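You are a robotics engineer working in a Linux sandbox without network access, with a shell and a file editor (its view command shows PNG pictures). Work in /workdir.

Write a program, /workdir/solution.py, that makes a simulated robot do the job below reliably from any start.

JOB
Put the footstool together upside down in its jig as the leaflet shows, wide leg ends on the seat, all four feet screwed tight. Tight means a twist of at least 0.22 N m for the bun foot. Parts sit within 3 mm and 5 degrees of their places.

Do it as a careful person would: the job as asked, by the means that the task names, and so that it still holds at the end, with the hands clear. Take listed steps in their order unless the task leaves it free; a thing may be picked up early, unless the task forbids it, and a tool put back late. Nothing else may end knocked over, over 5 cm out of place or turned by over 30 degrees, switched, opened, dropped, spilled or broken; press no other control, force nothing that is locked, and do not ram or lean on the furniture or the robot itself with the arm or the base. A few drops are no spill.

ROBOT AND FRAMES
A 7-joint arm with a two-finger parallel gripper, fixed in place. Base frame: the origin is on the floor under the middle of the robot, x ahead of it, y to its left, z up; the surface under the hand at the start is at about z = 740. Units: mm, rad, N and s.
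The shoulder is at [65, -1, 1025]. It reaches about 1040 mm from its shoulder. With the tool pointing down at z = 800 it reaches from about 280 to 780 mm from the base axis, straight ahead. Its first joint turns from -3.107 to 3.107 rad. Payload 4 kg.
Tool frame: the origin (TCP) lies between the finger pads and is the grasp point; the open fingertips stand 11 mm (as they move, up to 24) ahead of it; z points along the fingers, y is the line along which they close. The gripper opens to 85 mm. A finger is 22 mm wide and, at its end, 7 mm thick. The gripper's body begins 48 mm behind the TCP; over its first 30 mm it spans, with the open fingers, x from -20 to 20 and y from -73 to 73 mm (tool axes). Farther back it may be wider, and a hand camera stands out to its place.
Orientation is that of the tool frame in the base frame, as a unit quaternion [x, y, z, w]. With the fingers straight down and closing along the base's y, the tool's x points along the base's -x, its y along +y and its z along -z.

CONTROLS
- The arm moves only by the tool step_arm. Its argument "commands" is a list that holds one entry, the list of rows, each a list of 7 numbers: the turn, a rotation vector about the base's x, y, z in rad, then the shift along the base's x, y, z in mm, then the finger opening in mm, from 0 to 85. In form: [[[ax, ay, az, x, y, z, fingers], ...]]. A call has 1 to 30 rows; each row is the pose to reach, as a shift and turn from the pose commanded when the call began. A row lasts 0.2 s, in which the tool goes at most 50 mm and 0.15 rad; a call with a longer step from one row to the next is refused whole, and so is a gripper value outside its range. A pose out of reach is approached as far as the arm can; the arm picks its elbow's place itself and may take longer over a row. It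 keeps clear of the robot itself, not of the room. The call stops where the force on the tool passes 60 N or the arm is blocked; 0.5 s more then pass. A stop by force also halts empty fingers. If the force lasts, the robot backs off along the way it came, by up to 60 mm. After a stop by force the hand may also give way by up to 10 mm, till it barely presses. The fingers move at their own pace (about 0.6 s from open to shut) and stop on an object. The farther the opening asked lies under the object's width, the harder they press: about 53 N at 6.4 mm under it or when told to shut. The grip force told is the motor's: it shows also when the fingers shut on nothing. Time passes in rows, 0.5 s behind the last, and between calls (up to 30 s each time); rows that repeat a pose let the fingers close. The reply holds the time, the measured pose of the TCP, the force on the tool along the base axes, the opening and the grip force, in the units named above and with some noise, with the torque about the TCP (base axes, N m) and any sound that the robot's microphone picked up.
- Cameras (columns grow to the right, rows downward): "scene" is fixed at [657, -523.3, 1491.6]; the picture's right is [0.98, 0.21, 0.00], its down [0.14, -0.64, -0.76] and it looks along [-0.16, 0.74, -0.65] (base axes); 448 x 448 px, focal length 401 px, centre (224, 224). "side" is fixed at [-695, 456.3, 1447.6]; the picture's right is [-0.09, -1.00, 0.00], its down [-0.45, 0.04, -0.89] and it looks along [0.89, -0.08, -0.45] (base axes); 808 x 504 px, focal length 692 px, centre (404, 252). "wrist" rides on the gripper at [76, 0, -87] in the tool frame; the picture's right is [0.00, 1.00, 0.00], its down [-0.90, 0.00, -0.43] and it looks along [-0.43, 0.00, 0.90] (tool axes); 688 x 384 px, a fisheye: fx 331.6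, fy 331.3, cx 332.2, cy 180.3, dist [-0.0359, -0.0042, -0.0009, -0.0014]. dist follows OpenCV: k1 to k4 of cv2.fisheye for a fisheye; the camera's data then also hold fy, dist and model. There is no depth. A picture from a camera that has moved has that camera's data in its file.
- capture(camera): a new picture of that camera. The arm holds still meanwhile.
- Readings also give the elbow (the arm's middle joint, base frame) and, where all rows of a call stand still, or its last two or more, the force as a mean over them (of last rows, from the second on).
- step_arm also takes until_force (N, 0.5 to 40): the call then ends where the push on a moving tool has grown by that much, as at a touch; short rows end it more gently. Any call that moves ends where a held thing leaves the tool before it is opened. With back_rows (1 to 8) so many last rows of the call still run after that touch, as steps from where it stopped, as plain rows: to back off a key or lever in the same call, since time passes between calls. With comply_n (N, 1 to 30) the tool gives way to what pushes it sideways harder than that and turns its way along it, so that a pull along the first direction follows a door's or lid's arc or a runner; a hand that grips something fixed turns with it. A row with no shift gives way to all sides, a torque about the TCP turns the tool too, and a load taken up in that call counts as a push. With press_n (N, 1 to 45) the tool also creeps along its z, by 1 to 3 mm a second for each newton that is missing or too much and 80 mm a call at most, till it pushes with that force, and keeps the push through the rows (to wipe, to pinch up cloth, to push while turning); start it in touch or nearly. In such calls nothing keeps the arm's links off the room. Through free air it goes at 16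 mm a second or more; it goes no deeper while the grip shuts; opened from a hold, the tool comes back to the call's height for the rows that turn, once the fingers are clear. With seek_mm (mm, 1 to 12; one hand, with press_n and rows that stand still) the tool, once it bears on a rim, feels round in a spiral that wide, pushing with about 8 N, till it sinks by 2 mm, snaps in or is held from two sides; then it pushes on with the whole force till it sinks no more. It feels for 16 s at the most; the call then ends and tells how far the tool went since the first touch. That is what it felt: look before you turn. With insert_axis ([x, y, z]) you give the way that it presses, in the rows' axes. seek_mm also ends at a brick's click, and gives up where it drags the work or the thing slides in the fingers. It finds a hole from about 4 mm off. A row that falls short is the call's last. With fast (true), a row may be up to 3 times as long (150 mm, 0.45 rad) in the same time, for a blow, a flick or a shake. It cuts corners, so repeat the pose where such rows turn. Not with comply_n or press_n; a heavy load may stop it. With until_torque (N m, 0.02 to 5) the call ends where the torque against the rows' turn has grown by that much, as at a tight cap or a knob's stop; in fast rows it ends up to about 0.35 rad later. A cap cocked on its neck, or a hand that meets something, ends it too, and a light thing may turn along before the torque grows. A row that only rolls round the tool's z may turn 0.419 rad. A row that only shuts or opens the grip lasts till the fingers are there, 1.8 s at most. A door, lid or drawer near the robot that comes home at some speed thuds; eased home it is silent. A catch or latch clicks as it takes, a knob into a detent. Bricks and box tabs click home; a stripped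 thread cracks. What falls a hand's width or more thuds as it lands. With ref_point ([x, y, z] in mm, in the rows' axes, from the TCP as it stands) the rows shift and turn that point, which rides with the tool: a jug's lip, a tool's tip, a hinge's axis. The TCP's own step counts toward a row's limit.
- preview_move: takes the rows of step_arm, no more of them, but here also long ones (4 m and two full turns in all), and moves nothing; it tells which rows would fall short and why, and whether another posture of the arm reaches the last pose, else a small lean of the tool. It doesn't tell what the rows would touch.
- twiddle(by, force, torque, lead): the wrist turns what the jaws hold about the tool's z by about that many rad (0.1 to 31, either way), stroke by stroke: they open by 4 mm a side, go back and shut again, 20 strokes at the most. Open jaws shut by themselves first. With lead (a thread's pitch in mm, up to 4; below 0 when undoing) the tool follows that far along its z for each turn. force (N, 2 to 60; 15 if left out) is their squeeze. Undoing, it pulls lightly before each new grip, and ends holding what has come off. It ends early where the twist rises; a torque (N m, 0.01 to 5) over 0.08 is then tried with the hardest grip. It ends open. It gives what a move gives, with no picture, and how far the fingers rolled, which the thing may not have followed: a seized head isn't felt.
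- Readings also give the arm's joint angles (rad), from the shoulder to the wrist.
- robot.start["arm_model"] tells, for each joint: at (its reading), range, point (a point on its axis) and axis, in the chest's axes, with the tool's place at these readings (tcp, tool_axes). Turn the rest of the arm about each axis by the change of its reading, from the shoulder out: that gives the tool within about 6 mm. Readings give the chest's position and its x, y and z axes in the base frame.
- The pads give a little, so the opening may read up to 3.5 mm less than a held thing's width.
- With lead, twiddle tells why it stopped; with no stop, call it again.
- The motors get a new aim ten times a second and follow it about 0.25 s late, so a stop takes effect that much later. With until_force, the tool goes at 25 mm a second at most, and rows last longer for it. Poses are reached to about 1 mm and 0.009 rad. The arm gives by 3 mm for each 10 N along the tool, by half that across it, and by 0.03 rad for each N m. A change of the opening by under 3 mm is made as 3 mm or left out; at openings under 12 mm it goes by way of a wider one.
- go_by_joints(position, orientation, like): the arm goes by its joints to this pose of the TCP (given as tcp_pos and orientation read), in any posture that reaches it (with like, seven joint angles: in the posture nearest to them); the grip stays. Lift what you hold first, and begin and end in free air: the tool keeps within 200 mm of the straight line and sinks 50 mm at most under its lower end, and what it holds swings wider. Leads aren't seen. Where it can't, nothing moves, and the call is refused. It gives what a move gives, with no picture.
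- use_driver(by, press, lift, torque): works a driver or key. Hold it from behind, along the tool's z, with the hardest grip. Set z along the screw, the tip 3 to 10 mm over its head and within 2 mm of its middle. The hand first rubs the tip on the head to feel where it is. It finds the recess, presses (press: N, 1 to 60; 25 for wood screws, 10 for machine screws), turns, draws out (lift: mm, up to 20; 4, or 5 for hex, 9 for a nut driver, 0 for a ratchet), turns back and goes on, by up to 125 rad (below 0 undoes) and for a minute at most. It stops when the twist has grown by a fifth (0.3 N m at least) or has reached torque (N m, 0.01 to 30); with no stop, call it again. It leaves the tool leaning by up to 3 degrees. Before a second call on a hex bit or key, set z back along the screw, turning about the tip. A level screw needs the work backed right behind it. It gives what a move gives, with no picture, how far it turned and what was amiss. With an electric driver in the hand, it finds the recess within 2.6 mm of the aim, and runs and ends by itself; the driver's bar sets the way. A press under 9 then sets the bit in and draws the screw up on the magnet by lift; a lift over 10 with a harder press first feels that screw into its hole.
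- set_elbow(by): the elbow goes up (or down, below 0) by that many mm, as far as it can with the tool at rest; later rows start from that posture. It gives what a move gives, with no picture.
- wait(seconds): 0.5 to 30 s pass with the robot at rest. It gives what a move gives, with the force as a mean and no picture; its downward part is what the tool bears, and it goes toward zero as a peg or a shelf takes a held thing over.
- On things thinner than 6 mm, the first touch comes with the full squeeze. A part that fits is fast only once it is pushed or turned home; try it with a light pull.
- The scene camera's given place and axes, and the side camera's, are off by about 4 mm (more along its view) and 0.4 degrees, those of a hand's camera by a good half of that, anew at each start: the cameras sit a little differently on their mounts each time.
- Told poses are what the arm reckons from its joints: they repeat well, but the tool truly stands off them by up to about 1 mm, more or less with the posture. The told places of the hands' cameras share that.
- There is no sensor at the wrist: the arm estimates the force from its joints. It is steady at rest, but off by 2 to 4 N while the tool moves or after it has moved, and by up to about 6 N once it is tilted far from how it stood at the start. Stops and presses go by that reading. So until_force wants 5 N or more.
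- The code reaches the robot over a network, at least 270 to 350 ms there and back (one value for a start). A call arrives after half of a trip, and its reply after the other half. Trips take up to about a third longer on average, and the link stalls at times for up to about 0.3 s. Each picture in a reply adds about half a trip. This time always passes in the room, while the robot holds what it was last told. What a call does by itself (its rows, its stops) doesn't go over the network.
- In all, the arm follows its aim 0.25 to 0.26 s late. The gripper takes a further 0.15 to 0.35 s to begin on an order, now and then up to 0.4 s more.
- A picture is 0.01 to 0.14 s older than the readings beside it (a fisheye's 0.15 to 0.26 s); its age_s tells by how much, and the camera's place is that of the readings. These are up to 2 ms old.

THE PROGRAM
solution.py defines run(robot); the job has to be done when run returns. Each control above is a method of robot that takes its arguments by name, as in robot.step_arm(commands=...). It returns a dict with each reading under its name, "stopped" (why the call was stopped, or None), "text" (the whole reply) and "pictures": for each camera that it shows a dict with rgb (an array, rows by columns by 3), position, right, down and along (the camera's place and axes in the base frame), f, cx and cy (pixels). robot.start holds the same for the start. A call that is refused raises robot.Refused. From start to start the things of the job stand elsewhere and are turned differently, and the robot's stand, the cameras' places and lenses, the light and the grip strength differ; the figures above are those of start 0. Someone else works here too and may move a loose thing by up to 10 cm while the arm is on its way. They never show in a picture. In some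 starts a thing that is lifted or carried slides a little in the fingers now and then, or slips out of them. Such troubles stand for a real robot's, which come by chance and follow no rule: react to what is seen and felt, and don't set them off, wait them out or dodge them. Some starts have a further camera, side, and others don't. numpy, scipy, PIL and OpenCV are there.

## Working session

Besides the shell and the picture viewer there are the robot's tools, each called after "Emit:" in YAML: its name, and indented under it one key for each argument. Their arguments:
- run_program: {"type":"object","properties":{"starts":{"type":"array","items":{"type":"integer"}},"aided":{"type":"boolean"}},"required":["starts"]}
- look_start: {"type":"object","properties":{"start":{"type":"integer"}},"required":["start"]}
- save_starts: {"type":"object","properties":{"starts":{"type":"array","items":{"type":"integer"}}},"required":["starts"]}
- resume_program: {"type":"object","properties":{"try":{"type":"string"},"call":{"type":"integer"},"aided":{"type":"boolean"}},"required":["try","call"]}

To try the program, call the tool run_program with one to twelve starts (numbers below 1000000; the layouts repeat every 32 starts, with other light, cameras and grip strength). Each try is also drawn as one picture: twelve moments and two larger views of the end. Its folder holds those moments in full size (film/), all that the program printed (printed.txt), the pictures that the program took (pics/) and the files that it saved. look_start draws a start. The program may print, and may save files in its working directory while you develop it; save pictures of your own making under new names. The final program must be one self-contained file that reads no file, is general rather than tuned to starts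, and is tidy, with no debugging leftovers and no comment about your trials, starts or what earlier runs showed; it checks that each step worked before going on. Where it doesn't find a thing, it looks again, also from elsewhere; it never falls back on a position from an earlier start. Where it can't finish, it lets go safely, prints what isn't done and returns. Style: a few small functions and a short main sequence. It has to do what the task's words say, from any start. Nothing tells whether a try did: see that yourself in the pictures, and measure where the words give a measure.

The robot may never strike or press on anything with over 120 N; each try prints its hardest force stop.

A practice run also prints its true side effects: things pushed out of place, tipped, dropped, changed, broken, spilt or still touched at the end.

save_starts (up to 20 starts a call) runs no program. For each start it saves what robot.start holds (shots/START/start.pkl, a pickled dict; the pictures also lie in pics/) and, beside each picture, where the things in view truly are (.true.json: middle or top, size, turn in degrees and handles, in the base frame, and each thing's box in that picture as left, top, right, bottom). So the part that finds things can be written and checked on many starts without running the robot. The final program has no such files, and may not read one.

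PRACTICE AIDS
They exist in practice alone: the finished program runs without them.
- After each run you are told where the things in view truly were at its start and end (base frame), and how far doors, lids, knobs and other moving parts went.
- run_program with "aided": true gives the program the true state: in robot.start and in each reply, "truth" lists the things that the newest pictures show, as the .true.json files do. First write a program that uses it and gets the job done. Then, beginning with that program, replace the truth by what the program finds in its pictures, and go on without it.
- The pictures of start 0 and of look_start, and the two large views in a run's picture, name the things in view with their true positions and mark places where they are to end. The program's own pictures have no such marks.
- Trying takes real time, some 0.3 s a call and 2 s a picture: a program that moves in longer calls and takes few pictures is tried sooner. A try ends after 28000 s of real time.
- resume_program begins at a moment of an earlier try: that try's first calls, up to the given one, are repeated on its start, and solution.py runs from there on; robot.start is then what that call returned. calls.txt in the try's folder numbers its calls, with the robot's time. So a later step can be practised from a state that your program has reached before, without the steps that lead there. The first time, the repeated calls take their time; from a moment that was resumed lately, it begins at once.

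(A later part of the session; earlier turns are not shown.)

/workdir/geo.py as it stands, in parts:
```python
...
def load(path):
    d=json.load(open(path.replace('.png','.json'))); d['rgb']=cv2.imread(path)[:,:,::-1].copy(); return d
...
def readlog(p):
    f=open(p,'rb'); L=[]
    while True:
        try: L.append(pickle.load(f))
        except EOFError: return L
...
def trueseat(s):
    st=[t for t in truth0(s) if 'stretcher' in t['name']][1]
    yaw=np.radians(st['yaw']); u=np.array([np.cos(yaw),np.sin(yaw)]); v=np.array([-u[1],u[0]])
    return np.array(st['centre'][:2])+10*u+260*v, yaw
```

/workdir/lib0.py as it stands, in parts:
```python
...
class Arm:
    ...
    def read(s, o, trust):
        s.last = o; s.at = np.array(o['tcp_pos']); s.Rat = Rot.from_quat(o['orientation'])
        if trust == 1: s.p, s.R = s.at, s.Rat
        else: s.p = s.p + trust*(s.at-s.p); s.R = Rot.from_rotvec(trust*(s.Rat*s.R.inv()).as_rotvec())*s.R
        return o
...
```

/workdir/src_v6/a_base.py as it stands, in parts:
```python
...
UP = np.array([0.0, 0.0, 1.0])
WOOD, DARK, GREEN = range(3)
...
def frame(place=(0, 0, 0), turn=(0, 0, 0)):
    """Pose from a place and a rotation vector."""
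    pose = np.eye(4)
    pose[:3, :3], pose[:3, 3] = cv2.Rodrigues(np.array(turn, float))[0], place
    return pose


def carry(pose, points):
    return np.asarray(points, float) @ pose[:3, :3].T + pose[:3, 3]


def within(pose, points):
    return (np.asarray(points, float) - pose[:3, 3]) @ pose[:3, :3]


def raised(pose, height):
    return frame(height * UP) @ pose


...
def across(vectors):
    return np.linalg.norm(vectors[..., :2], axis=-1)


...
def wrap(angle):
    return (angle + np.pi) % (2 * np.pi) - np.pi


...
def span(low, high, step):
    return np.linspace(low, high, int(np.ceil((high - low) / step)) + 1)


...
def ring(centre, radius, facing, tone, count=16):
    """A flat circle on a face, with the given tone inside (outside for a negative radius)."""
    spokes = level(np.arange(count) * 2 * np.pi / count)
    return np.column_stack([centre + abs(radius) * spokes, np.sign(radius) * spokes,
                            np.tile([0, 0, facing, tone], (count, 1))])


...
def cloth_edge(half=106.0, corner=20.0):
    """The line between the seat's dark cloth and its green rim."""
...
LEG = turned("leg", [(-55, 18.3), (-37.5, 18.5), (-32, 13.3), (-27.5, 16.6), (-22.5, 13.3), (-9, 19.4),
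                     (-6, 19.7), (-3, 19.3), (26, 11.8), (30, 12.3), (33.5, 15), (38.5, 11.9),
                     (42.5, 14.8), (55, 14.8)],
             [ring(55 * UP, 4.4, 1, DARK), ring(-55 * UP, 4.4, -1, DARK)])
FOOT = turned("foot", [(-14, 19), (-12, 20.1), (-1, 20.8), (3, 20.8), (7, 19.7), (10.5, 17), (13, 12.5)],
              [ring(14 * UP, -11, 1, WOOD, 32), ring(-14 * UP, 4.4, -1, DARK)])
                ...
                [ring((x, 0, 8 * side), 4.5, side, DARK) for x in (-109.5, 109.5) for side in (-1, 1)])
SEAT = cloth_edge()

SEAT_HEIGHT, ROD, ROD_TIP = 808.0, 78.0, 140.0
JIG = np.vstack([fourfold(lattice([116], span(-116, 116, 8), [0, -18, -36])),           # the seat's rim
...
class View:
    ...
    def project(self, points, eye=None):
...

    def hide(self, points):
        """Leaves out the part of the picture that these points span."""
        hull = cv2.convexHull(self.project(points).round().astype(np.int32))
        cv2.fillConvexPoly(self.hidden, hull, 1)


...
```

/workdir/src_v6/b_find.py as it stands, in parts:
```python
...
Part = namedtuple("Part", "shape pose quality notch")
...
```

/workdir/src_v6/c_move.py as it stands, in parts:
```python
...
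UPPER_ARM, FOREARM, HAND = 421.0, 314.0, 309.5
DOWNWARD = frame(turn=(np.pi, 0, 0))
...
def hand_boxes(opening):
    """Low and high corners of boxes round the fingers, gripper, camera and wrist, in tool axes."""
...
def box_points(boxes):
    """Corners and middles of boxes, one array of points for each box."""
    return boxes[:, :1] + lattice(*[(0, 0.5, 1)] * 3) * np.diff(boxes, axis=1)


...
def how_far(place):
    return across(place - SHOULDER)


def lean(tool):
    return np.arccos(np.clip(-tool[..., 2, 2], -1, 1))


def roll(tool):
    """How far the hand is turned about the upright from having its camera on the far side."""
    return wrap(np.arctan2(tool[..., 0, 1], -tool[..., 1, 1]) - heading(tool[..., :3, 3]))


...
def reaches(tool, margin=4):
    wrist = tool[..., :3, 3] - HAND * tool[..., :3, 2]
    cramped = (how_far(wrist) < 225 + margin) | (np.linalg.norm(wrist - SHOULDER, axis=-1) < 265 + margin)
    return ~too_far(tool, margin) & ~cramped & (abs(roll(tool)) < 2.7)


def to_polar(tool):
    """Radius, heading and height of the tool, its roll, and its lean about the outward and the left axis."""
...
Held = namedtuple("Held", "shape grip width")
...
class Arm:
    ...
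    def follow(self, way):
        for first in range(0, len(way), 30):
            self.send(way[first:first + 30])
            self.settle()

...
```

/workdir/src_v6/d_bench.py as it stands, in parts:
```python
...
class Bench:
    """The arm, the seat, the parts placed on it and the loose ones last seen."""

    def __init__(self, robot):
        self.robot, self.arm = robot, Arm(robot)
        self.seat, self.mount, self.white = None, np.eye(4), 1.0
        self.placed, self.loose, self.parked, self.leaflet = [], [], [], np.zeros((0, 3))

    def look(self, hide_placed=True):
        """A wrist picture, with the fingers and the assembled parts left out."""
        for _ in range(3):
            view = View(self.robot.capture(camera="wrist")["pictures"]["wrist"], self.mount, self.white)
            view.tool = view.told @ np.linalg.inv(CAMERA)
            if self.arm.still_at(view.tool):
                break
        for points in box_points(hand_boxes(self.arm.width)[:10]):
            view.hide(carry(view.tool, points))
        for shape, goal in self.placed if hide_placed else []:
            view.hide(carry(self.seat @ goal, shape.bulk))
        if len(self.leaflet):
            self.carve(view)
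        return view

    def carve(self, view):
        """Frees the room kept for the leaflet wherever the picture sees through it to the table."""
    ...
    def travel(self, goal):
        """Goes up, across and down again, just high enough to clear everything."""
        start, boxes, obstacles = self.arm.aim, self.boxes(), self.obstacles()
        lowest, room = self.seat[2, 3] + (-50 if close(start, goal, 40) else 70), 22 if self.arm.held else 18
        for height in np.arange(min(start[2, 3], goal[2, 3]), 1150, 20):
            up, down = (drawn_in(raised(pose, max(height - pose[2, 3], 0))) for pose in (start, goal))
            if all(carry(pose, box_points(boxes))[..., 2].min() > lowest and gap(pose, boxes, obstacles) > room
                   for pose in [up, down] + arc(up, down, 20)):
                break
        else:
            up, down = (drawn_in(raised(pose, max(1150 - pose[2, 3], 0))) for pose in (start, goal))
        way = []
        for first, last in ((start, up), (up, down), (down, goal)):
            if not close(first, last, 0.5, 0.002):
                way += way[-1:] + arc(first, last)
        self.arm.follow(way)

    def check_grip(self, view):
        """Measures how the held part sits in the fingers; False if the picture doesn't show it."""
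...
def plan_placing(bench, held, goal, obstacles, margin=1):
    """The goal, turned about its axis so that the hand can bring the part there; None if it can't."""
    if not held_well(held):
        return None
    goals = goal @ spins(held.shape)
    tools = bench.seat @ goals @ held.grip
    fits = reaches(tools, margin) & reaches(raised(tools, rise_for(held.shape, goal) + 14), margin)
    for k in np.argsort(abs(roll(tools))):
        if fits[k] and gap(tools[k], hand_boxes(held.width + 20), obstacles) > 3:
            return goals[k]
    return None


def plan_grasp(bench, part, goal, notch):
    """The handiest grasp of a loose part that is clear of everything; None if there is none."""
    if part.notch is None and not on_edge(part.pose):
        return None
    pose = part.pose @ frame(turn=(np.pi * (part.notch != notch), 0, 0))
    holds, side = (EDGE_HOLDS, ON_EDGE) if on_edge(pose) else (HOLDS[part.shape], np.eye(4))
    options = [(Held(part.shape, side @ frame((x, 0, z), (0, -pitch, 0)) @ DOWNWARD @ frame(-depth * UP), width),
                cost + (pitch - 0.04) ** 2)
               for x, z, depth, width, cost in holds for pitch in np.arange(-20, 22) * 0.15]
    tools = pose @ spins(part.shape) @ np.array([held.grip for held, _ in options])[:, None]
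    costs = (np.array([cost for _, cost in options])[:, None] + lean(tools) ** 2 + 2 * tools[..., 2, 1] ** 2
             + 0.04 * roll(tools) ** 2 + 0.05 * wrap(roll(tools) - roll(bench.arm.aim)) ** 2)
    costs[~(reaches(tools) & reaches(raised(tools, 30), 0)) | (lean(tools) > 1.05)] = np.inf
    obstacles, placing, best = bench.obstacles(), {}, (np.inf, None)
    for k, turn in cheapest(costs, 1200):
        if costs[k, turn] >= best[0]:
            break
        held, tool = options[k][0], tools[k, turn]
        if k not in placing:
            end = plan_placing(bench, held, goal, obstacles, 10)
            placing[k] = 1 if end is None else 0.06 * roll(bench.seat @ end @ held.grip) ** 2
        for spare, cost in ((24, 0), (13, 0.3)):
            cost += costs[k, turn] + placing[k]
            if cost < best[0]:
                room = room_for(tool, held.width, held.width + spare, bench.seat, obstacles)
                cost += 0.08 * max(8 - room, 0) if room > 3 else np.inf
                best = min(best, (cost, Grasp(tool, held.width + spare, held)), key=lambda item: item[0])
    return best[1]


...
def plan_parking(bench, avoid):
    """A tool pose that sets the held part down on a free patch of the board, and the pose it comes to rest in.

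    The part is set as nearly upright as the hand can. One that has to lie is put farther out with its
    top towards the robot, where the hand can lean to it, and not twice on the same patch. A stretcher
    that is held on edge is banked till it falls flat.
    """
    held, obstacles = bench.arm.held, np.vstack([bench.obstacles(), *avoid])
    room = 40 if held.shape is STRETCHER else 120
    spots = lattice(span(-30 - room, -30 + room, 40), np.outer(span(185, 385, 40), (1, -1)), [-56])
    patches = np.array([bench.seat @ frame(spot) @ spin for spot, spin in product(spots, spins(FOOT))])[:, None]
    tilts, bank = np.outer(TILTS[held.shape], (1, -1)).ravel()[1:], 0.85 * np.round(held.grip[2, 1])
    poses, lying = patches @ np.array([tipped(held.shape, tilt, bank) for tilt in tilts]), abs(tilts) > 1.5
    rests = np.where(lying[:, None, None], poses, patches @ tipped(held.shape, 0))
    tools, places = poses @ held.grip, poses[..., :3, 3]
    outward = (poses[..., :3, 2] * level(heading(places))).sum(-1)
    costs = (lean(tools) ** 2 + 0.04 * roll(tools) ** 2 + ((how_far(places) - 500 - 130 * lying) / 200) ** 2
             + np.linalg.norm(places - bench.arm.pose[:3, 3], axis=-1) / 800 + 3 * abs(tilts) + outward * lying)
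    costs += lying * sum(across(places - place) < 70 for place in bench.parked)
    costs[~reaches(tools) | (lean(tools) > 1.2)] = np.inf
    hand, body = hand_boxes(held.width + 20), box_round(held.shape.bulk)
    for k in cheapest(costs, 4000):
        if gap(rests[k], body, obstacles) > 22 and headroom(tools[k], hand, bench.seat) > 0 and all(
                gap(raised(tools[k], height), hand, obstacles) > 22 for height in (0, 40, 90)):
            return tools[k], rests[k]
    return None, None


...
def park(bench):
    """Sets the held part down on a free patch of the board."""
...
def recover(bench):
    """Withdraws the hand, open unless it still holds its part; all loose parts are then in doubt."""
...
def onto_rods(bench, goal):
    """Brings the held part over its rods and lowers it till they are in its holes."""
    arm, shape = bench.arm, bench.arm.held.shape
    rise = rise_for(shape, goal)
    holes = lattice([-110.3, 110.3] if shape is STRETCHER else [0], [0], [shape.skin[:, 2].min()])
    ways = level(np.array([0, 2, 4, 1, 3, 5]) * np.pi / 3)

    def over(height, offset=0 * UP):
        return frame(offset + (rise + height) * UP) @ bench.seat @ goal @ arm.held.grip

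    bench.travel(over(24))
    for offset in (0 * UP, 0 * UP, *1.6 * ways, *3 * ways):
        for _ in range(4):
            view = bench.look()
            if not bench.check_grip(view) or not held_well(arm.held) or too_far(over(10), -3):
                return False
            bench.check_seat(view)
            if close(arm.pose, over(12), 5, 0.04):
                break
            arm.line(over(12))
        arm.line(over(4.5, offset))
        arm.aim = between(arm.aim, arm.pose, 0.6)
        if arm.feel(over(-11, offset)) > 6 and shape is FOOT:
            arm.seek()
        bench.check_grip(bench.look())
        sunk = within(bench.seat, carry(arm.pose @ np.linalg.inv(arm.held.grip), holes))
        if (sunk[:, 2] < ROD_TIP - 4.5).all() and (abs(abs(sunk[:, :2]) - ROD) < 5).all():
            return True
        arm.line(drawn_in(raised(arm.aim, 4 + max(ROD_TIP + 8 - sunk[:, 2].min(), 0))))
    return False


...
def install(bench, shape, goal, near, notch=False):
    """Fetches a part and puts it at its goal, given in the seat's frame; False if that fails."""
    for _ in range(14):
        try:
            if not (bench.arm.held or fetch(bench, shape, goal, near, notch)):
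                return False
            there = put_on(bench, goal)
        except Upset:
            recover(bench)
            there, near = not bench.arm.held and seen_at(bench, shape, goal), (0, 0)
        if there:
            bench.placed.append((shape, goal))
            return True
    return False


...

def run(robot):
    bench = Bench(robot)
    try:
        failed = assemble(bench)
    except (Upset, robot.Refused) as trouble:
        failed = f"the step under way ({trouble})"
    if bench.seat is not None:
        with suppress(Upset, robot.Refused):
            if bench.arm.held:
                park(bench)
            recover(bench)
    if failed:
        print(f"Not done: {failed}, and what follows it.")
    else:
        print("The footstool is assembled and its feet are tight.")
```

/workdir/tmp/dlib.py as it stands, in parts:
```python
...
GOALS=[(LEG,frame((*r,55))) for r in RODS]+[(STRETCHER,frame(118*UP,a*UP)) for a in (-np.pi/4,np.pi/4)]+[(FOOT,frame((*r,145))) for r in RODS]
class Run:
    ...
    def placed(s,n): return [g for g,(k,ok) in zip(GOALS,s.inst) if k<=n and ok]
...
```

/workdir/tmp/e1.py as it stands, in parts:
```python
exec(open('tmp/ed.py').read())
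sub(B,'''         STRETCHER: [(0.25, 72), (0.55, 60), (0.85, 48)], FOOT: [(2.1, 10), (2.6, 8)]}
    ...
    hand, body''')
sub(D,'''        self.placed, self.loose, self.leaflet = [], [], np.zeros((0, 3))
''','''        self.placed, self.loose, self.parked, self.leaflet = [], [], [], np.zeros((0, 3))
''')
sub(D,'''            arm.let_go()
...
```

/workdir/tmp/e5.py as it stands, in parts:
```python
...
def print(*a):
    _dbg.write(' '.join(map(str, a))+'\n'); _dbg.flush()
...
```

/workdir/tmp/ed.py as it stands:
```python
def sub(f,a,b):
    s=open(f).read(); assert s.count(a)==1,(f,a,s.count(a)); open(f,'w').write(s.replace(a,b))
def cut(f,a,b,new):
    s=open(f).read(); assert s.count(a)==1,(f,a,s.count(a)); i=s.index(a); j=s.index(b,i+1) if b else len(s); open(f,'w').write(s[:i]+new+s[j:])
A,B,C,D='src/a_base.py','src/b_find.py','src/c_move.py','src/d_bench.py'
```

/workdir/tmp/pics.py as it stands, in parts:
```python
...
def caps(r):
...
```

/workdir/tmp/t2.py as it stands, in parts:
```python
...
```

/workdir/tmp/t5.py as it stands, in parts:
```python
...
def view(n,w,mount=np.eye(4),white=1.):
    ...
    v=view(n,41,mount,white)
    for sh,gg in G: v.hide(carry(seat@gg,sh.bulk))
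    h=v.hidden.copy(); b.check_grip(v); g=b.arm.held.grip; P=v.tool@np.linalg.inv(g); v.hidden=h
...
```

```bash
cd /workdir; export OMP_NUM_THREADS=1; cat tmp/o1.txt; python3 - <<'E'
exec(open('tmp/ed.py').read())
# felt of a held foot stays in sight
sub(A,'''    def hide(self, points):
        """Leaves out the part of the picture that these points span."""
        hull = cv2.convexHull(self.project(points).round().astype(np.int32))
        cv2.fillConvexPoly(self.hidden, hull, 1)
''','''    def hide(self, points, hidden=1):
        """Leaves out the part of the picture that these points span; with 0, takes it in again."""
        hull = cv2.convexHull(self.project(points).round().astype(np.int32))
        cv2.fillConvexPoly(self.hidden, hull, hidden)
''')
sub(A,'''SEAT = cloth_edge()
''','''SEAT = cloth_edge()
FELT = ring(14 * UP, 14, 1, WOOD)[:, :3]    # round a foot's felt pad
''')
sub(D,'''        for points in box_points(hand_boxes(self.arm.width)[:10]):
            view.hide(carry(view.tool, points))
        for shape, goal in self.placed if hide_placed else []:
            view.hide(carry(self.seat @ goal, shape.bulk))
''','''        for shape, goal in self.placed if hide_placed else []:
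            view.hide(carry(self.seat @ goal, shape.bulk))
        if self.arm.held and self.arm.held.shape is FOOT:
            view.hide(carry(view.tool, within(self.arm.held.grip, FELT)), 0)
        for points in box_points(hand_boxes(self.arm.width)[:10]):
            view.hide(carry(view.tool, points))
''')
# moves that went wrong
sub(D,'''    """The arm, the seat, the parts placed on it and the loose ones last seen."""
''','''    """The arm, the seat, the parts placed on it, the loose ones last seen, and what has been tried."""
''')
sub(D,'''        self.placed, self.loose, self.parked, self.leaflet = [], [], [], np.zeros((0, 3))
''','''        self.placed, self.loose, self.leaflet = [], [], np.zeros((0, 3))
        self.parked, self.unreached, self.offsets = [], [], {}
''')
sub(D,'''        self.arm.follow(way)

    def check_grip''','''        self.unreached.append(goal)
        self.arm.follow(way)
        self.unreached.pop()

    def mishaps(self, tools):
        """How many moves to poses like these have gone wrong."""
        return sum((across((tools - goal)[..., :3, 3]) < 120) & ((tools * goal)[..., :3, :3].sum((-1, -2)) > 2.7)
                   for goal in self.unreached)

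    def check_grip''')
sub(D,'''    for k in np.argsort(abs(roll(tools))):
''','''    for k in np.argsort(abs(roll(tools)) + bench.mishaps(tools)):
''')
sub(D,'''             + 0.04 * roll(tools) ** 2 + 0.05 * wrap(roll(tools) - roll(bench.arm.aim)) ** 2)
''','''             + 0.04 * roll(tools) ** 2 + 0.05 * wrap(roll(tools) - roll(bench.arm.aim)) ** 2
             + bench.mishaps(tools) / 2)
''')
sub(D,'''    costs += lying * sum(across(places - place) < 70 for place in bench.parked)
''','''    costs += lying * sum(across(places - place) < 70 for place in bench.parked) + bench.mishaps(tools)
''')
sub(D,'''    """Fetches a part and puts it at its goal, given in the seat's frame; False if that fails."""
''','''    """Fetches a part and puts it at its goal, given in the seat's frame; False if that fails."""
    bench.unreached = []
''')
sub(D,'''    """Brings the held part over its rods and lowers it till they are in its holes."""
''','''    """Brings the held part over its rods and lowers it till they are in its holes.

    Where it meets their tips, it is tried a little to each side; the next of its kind starts where it went in.
    """
''')
sub(D,'''    for offset in (0 * UP, 0 * UP, *1.6 * ways, *3 * ways):''','''    for offset in (bench.offsets.get(shape, 0 * UP), 0 * UP, *1.6 * ways, *3 * ways):''')
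sub(D,'''(abs(abs(sunk[:, :2]) - ROD) < 5).all():
            return True
''','''(abs(abs(sunk[:, :2]) - ROD) < 5).all():
            bench.offsets[shape] = offset
            return True
''')
sub(D,'''    if bench.seat is not None:
        with suppress(Upset, robot.Refused):
            if bench.arm.held:
                park(bench)
            recover(bench)
''','''    if bench.seat is not None:
        finish(bench)
''')
sub(D,'''def run(robot):
''','''def finish(bench):
    """Sets down what the hand still holds and takes the hand clear."""
    for _ in range(4):
        with suppress(Upset, bench.robot.Refused):
            if bench.arm.held:
                park(bench)
        with suppress(bench.robot.Refused):
            recover(bench)
        if not bench.arm.held:
            break


def run(robot):
''')
E
awk 'length>116' src/[a-d]*.py; python3 tmp/t2.py
```

```text
old above 105 mean [-0.68 -0.53] sd [1.34 0.61] max [7.82 1.76]
old sunk 72 mean [-0.71 -0.39] sd [0.84 0.56] max [3.09 2.01]
marks above 105 mean [-0.68 -0.53] sd [1.34 0.61] max [7.82 1.76]
marks sunk 72 mean [-0.71 -0.39] sd [0.84 0.56] max [3.09 2.01]
none above 105 mean [-0.68 -0.53] sd [1.34 0.61] max [7.82 1.76]
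none sunk 72 mean [-0.71 -0.39] sd [0.84 0.56] max [3.09 2.01]
0 [270. 555. 771.] hold z -40.0 pitch -0.9 lean 0.73
   parked [270.34 553.89 771.3 ] -0.06
1 [270.34 553.89 771.3 ] hold z -40.0 pitch -0.9 lean 0.73
   parked [351.28 471.91 771.3 ] -0.06
2 [351.28 471.91 771.3 ] hold z 55.0 pitch -0.75 lean 0.88
   parked [307.78 428.48 807.  ] 1.0
3 [307.78 428.48 807.  ] hold z 49.0 pitch 0.0 lean 0.0
placed
```

```bash
cd /workdir; export OMP_NUM_THREADS=1; cat src/z_resume.py; sed -n '/^\[18[2-9] /,/^\[195 /p' runs/023_start170/dbg.txt | cut -c1-260; sed -n 185,197p runs/023_start170/calls.txt | cut -c1-200; python3 tmp/t5.py 2>&1 | head -0; (python3 tmp/fake.py 1 6 slip; python3 tmp/fake.py 23) 2>&1 | tail -8
```

```text
# ---- practice from the middle of a try: skips what is already in place, and the feet
_install = install
_skip = [True]
def install(bench, shape, goal, near, *a):
    if shape is FOOT: return False
    if _skip[0] and shape is LEG and seen_at(bench, shape, goal):
        bench.placed.append((shape, goal)); return True
    if _skip[0]: near = (0, 0)
    _skip[0] = False
    return _install(bench, shape, goal, near, *a)
[182 t356] park  -> None (0.2s)
[182 t356] plan_grasp leg[ 50. 545. 771.] up-0.06 q1.00 -> lean 0.73 roll 2.54 pitch 0.90 z 53 open 54 (0.0s)
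[184 t360] find_parts [381.05 338.25 808.  ] -> leg[ 44. 550. 771.] up-0.07 q0.91 (0.8s)
[184 t360] plan_grasp leg[ 44. 550. 771.] up-0.07 q0.91 -> lean 0.59 roll 2.57 pitch 1.05 z 51 open 54 (0.0s)
[186 t363]       fit leg [ 43.8 550.3 771. ] moved [ 0.2 -0.2  0.1] [0. 0. 0.] q0.97 
[188 t366]       fit leg [ 43.9 550.5 769.3] moved [ 1.9 -0.1  0.1] [ 0.   -0.02  0.  ] q0.82 
[190 t369]       fit leg [ 43.6 550.1 768.9] moved [2.7 0.  1.1] [ 0.01 -0.03  0.  ] q0.90 [0. 0. 0.]
[190 t369] close_in leg[ 44. 550. 771.] up-0.07 q0.91 -> True (0.2s)
[190 t369] pick leg[ 50. 545. 771.] up-0.06 q1.00 -> True (1.1s)
[191 t376]    NOTE out of reach, approached as far as the arm can row 27 (row 27: the arm would meet the robot's body; short by 0.0 mm and 0.052 rad)
[191 t376] park UPSET the arm fell short
[194 t384] withdraw  -> None (0.0s)
[194 t384] recover  -> None (0.0s)
[195 t390]    NOTE out of reach, approached as far as the arm can row 8 (row 8: the arm would meet the robot's body; short by 6.0 mm and 0.07 rad)
185 362.9 s step_arm
186 363.2 s capture
187 366.3 s step_arm
188 366.6 s capture
189 368.9 s step_arm
190 369.3 s capture
191 376.1 s step_arm
192 378.9 s step_arm
193 380.0 s step_arm
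194 384.3 s go_by_joints
195 390.4 s step_arm
196 393.2 s step_arm
197 394.3 s step_arm
Still running in the background as job /tmp/bash_jobs.1000/0c0731e9b719 (pid 10265).
```

```bash
cd /workdir; export OMP_NUM_THREADS=1; cat > tmp/t10.py <<'E'
exec(open('tmp/vlib.py').read())
L=readlog('runs/023_start170/log.pkl')
for n in (191,195):
    o=[x[2] for x in L[:n] if 'tcp_pos' in x[2]][-1]; P0=frame(o['tcp_pos'],Rotation.from_quat(o['orientation']).as_rotvec())
    rows=L[n][1]['commands'][0]
    for k,r in enumerate(rows):
        P=frame(turn=r[:3])@P0; P[:3,3]=P0[:3,3]+r[3:6]; w=P[:3,3]-HAND*P[:3,2]
        if k>len(rows)-12: print(n,k+1,to_polar(P),'wrist r',how_far(w).round(),'z',w[2].round(),reaches(P))
    print(L[n][2]['joint angles'],L[n][2].get('elbow'))
E
timeout 100 python3 tmp/t10.py; cat /tmp/bash_jobs.1000/0c0731e9b719/stdout | tail -5; ps aux | grep fake | head
```

```text
191 20 [ 501.76    1.68 1019.3     0.82   -0.36   -0.76] wrist r 309.0 z 1224.0 True
191 21 [ 501.33    1.68 1019.3     0.69   -0.37   -0.78] wrist r 305.0 z 1220.0 True
191 22 [ 500.9     1.68 1019.3     0.56   -0.37   -0.8 ] wrist r 300.0 z 1215.0 True
191 23 [ 500.47    1.68 1019.3     0.42   -0.37   -0.82] wrist r 296.0 z 1210.0 True
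191 24 [ 500.04    1.68 1019.3     0.29   -0.38   -0.84] wrist r 292.0 z 1206.0 True
191 25 [ 499.61    1.69 1019.3     0.15   -0.38   -0.86] wrist r 289.0 z 1201.0 True
191 26 [ 499.18    1.69 1019.3     0.02   -0.38   -0.88] wrist r 285.0 z 1196.0 True
191 27 [ 498.75    1.69 1019.3    -0.11   -0.39   -0.9 ] wrist r 281.0 z 1191.0 True
191 28 [ 498.32    1.69 1019.3    -0.25   -0.39   -0.92] wrist r 277.0 z 1186.0 True
191 29 [ 497.89    1.69 1019.3    -0.38   -0.39   -0.94] wrist r 274.0 z 1181.0 True
191 30 [ 497.89    1.69 1019.3    -0.38   -0.39   -0.94] wrist r 274.0 z 1181.0 True
[1.19, 0.421, -1.112, 2.238, 1.777, 1.047, -1.862] [130.0, 151.1, 1411.1]
195 2 [ 497.95    1.69 1086.16   -0.1    -0.1    -0.24] wrist r 426.0 z 1386.0 True
195 3 [ 497.86    1.69 1073.94   -0.14   -0.15   -0.36] wrist r 393.0 z 1361.0 True
195 4 [ 497.77    1.69 1061.72   -0.19   -0.2    -0.47] wrist r 362.0 z 1332.0 True
195 5 [ 497.68    1.69 1049.5    -0.24   -0.24   -0.59] wrist r 335.0 z 1298.0 True
195 6 [ 497.6     1.69 1037.28   -0.28   -0.29   -0.71] wrist r 310.0 z 1260.0 True
195 7 [ 497.51    1.69 1025.06   -0.33   -0.34   -0.83] wrist r 290.0 z 1219.0 True
195 8 [ 497.42    1.69 1012.84   -0.38   -0.39   -0.94] wrist r 273.0 z 1174.0 True
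195 9 [ 497.42    1.69 1012.84   -0.38   -0.39   -0.94] wrist r 273.0 z 1174.0 True
195 10 [497.42   1.69 972.84  -0.38  -0.39  -0.94] wrist r 273.0 z 1134.0 True
195 11 [497.42   1.69 932.84  -0.38  -0.39  -0.94] wrist r 273.0 z 1094.0 True
195 12 [497.42   1.69 892.84  -0.38  -0.39  -0.94] wrist r 273.0 z 1054.0 True
[1.14, 0.421, -1.162, 2.227, 1.747, 1.021, -2.11] [138.1, 147.9, 1411.1]
193 380.0 s step_arm
194 384.3 s go_by_joints
195 390.4 s step_arm
196 393.2 s step_arm
197 394.3 s step_arm
agent    10301  0.0  0.0   4320  2664 ?        S    04:44   0:00 grep fake
```

```bash
cd /workdir; tail -8 /tmp/bash_jobs.1000/0c0731e9b719/stdout | cut -c1-500; cat /tmp/bash_jobs.1000/0c0731e9b719/stderr | tail
```

```text
196 393.2 s step_arm
197 394.3 s step_arm
== layout 1 The footstool is assembled and its feet are tight.
   sim 895 calls 474 real 123 warn [(41, '(slip)'), (79, 'held touches leg'), (81, '(slip)'), (255, 'held touches leg'), (309, '(slip)')] fails {'seen_at': 7, 'plan_grasp': 3} parks 5 z [863, 863, 863, 863, 926, 926, 948, 948, 948, 948] [True, False]
== layout 6 Not done: screwing on the feet, and what follows it.
   sim 1306 calls 737 real 423 warn [(23, '(slip)'), (86, 'held touches foot'), (97, '(slip)'), (122, 'hand touches leg'), (145, '(slip)'), (189, 'held touches foot'), (308, '(slip)'), (309, 'hand touches leg'), (336, '(slip)')] fails {'seen_at': 12, 'pick': 23, 'plan_grasp': 46} parks 5 z [863, 863, 863, 863, 926, 926, 822, 948, 948, 948] [True, False]
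== layout 23 The footstool is assembled and its feet are tight.
   sim 549 calls 272 real 50 warn [] fails {'plan_grasp': 1} parks 1 z [863, 863, 863, 863, 926, 926, 948, 948, 948, 948] [True, False]
```

```bash
cd /workdir; export OMP_NUM_THREADS=1; cat > tmp/t11.py <<'E'
exec(open('tmp/dlib.py').read())
n=int(sys.argv[1])
class Rb: start=pickle.load(open(f'shots/{n}/start.pkl','rb'))
b=Bench(Rb()); c,yaw=trueseat(n); b.seat=frame([*c,808],yaw*UP); b.placed=GOALS[:6]
print(c,yaw)
for x in range(100,-101,-20):
    row=''
    for y in range(100,-101,-20):
        if np.hypot(abs(x)-78,abs(y)-78)<40: row+=' L  '; continue
        part=Part(FOOT,frame(carry(b.seat,[x,y,14])),1,False); b.loose=[part]
        g=plan_grasp(b,part,frame((78,78,145)),False)
        row+=' .  ' if g is None else f'{lean(g.tool):.1f} '
    print(f'{x:5d}',row,flush=True)
E
timeout 550 python3 tmp/t11.py 6
```

```text
[488.22 233.92] 0.7853981633974483
  100  L   L   L  0.3 0.3 0.3 0.0 0.3  L   L   L  
   80  L   L   L   L   .   .   .   L   L   L   L  
   60  L   L   L   .   .   .   .   .   L   L   L  
   40 0.3  L   .   .   .   .   .   .   .   L  0.3 
   20 0.3 0.9  .   .   .   .   .   .   .  0.9 0.5 
    0 0.3 0.6  .   .   .   .   .   .   .  0.6 0.5 
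  -20 0.3 0.9  .   .   .   .   .   .   .  0.9 0.0 
  -40 0.3  L   .   .   .   .   .   .   .   L  0.3 
  -60  L   L   L   .   .   .   .   .   L   L   L  
  -80  L   L   L   L   .   .   .   L   L   L   L  
 -100  L   L   L  0.3 0.5 0.5 0.5 0.3  L   L   L  
```

```bash
cd /workdir; export OMP_NUM_THREADS=1; cat > tmp/t12.py <<'E'
exec(open('tmp/dlib.py').read())
R=Run('023_start170')
class Rb: start=R.L[194][2]
b=Bench(Rb()); b.seat=R.seat; b.placed=R.placed(190)
b.arm.held=Held(LEG,frame((0,0,45),(0,-1.05,0))@DOWNWARD@frame(-13*UP),29.6)
for k in range(6):
    t,P=plan_parking(b,[]); w=t[:3,3]-HAND*t[:3,2]; print(to_polar(t),P[:3,3],P[2,2],'wrist r',how_far(w).round()); b.unreached.append(raised(t,35))
E
timeout 200 python3 tmp/t12.py; sed -i 's/^    for sh,gg in G: v.hide(carry(seat@gg,sh.bulk))$/    for sh,gg in G: v.hide(carry(seat@gg,sh.bulk))\n    v.hide(carry(v.tool,within(b.arm.held.grip,FELT)),0)\n    for p in box_points(hand_boxes(41)[:10]): v.hide(carry(v.tool,p))/' tmp/t5.py; timeout 200 python3 tmp/t5.py | head -30
```

```text
[497.98   1.67 858.47   0.42   0.43  -0.96] [  3.47 505.14 807.  ] 1.0 wrist r 276.0
[499.27   1.7  858.47  -0.65  -0.63  -0.84] [  3.47 505.14 807.  ] 1.0 wrist r 328.0
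[504.29   1.66 858.47   1.22   0.99  -0.36] [  3.47 505.14 807.  ] 1.0 wrist r 482.0
[475.04   1.41 858.47  -0.62  -0.61  -0.85] [144.86 476.74 807.  ] 1.0 wrist r 301.0
[506.74   1.7  858.47  -1.44  -1.04  -0.13] [  3.47 505.14 807.  ] 1.0 wrist r 542.0
[529.74   1.4  858.47   0.43   0.44  -0.96] [144.91 533.31 807.  ] 1.0 wrist r 306.0
[557.24 303.92 808.  ] 0.793543008577927 [-0.73 -3.19 -4.55]
158 in tool [ 0.96 -0.02 10.72] pitch 0.17 bottom [ -14.68 -321.6   -54.76] q 0.8
160 in tool [ 1.24 -0.03 11.11] pitch 0.16 bottom [ 78.28 -77.71 163.54] q 0.83
162 in tool [ 1.47 -0.03 10.92] pitch 0.15 bottom [ 78.17 -78.83 151.99] q 0.87
164 in tool [ 1.69 -0.04 10.54] pitch 0.16 bottom [ 77.97 -79.94 149.11] q 0.85
169 in tool [ 2.71 -0.05 10.83] pitch 0.16 bottom [ 79.7  -80.59 132.56] q 0.84
172 in tool [ 1.34  0.01 11.54] pitch 0.17 bottom [ 78.29 -80.64 147.46] q 0.88
174 in tool [ 0.98  0.04 11.95] pitch 0.17 bottom [ 79.41 -79.63 147.88] q 0.9
179 in tool [ 1.15  0.03 11.72] pitch 0.2 bottom [ 79.81 -80.63 132.22] q 0.92
183 in tool [ 1.55 -0.   11.34] pitch 0.19 bottom [ 80.11 -80.81 148.62] q 0.91
188 in tool [ 2.68 -0.06 11.07] pitch 0.2 bottom [ 80.91 -83.03 132.41] q 0.84
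193 in tool [ 1.31  0.07 12.37] pitch 0.21 bottom [ 80.02 -83.52 147.52] q 0.87
198 in tool [ 1.06  0.08 12.18] pitch 0.22 bottom [ 73.39 -76.38 140.67] q 0.91
203 in tool [ 1.85  0.05 11.65] pitch 0.19 bottom [ 74.29 -75.75 146.88] q 0.91
205 in tool [ 2.11  0.04 11.7 ] pitch 0.18 bottom [ 79.74 -79.21 148.2 ] q 0.89
210 in tool [ 2.64  0.   11.63] pitch 0.2 bottom [ 81.81 -80.41 132.48] q 0.87
213 in tool [ 1.15  0.07 12.4 ] pitch 0.22 bottom [ 79.81 -80.75 147.18] q 0.88
215 in tool [ 1.82  0.03 12.18] pitch 0.19 bottom [ 79.61 -79.83 148.61] q 0.86
220 in tool [-0.5  -0.   10.88] pitch 0.19 bottom [ 79.06 -80.28 132.65] q 0.87
222 in tool [ 0.3  -0.02 10.37] pitch 0.18 bottom [ 80.28 -80.93 147.99] q 0.91
224 in tool [ 0.4   0.   10.44] pitch 0.16 bottom [ 78.26 -79.84 147.35] q 0.87
229 in tool [-0.67  0.06 10.94] pitch 0.2 bottom [ 77.25 -79.87 139.9 ] q 0.89
233 in tool [ 0.03  0.06 10.47] pitch 0.18 bottom [ 78.66 -79.73 146.58] q 0.9
238 in tool [ 0.29  0.07 10.95] pitch 0.2 bottom [ 79.49 -80.73 131.13] q 0.91
241 in tool [ 0.82  0.03 10.63] pitch 0.16 bottom [ 81.04 -81.05 148.05] q 0.76
243 in tool [-0.03  0.05 11.07] pitch 0.19 bottom [ 78.21 -79.03 147.35] q 0.92
248 in tool [ 1.16 -0.04 10.23] pitch 0.22 bottom [ 80.81 -84.82 131.88] q 0.79
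259 in tool [ 1.03 -0.07  9.87] pitch 0.21 bottom [ 79.95 -80.13 160.54] q 0.94
261 in tool [ 0.28  0.   10.6 ] pitch 0.22 bottom [ 77.73 -79.03 147.94] q 0.92
266 in tool [ 2.33 -0.17  9.17] pitch 0.19 bottom [ 82.16 -85.97 132.33] q 0.82
```

```bash
cd /workdir; export OMP_NUM_THREADS=1; diff -u src_v6/d_bench.py src/d_bench.py | grep '^[+-]'; ./build.sh final; python3 -m pyflakes solution.py 2>&1 | head; python3 -c "import ast;ast.parse(open('solution.py').read())"; wc -l solution.py; cp -r src src_v7; cp solution.py tmp/final_v7.py; grep -n -i -E "open\(|pickle|truth|debug" solution.py
```

```text
--- src_v6/d_bench.py	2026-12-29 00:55:03.835385160 +0000
+++ src/d_bench.py	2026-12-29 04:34:19.177127470 +0000
-    """The arm, the seat, the parts placed on it and the loose ones last seen."""
+    """The arm, the seat, the parts placed on it, the loose ones last seen, and what has been tried."""
-        self.placed, self.loose, self.parked, self.leaflet = [], [], [], np.zeros((0, 3))
+        self.placed, self.loose, self.leaflet = [], [], np.zeros((0, 3))
+        self.parked, self.unreached, self.offsets = [], [], {}
-        for points in box_points(hand_boxes(self.arm.width)[:10]):
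-            view.hide(carry(view.tool, points))
+        if self.arm.held and self.arm.held.shape is FOOT:
+            view.hide(carry(view.tool, within(self.arm.held.grip, FELT)), 0)
+        for points in box_points(hand_boxes(self.arm.width)[:10]):
+            view.hide(carry(view.tool, points))
+        self.unreached.append(goal)
+        self.unreached.pop()
+
+    def mishaps(self, tools):
+        """How many moves to poses like these have gone wrong."""
+        return sum((across((tools - goal)[..., :3, 3]) < 120) & ((tools * goal)[..., :3, :3].sum((-1, -2)) > 2.7)
+                   for goal in self.unreached)
-    for k in np.argsort(abs(roll(tools))):
+    for k in np.argsort(abs(roll(tools)) + bench.mishaps(tools)):
-             + 0.04 * roll(tools) ** 2 + 0.05 * wrap(roll(tools) - roll(bench.arm.aim)) ** 2)
+             + 0.04 * roll(tools) ** 2 + 0.05 * wrap(roll(tools) - roll(bench.arm.aim)) ** 2
+             + bench.mishaps(tools) / 2)
-    costs += lying * sum(across(places - place) < 70 for place in bench.parked)
+    costs += lying * sum(across(places - place) < 70 for place in bench.parked) + bench.mishaps(tools)
-    """Brings the held part over its rods and lowers it till they are in its holes."""
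+    """Brings the held part over its rods and lowers it till they are in its holes.
+
+    Where it meets their tips, it is tried a little to each side; the next of its kind starts where it went in.
+    """
-    for offset in (0 * UP, 0 * UP, *1.6 * ways, *3 * ways):
+    for offset in (bench.offsets.get(shape, 0 * UP), 0 * UP, *1.6 * ways, *3 * ways):
+            bench.offsets[shape] = offset
+    bench.unreached = []
+def finish(bench):
+    """Sets down what the hand still holds and takes the hand clear."""
+    for _ in range(4):
+        with suppress(Upset, bench.robot.Refused):
+            if bench.arm.held:
+                park(bench)
+        with suppress(bench.robot.Refused):
+            recover(bench)
+        if not bench.arm.held:
+            break
+
+
-        with suppress(Upset, robot.Refused):
-            if bench.arm.held:
-                park(bench)
-            recover(bench)
+        finish(bench)
python3.13: No module named pyflakes
1300 solution.py
```

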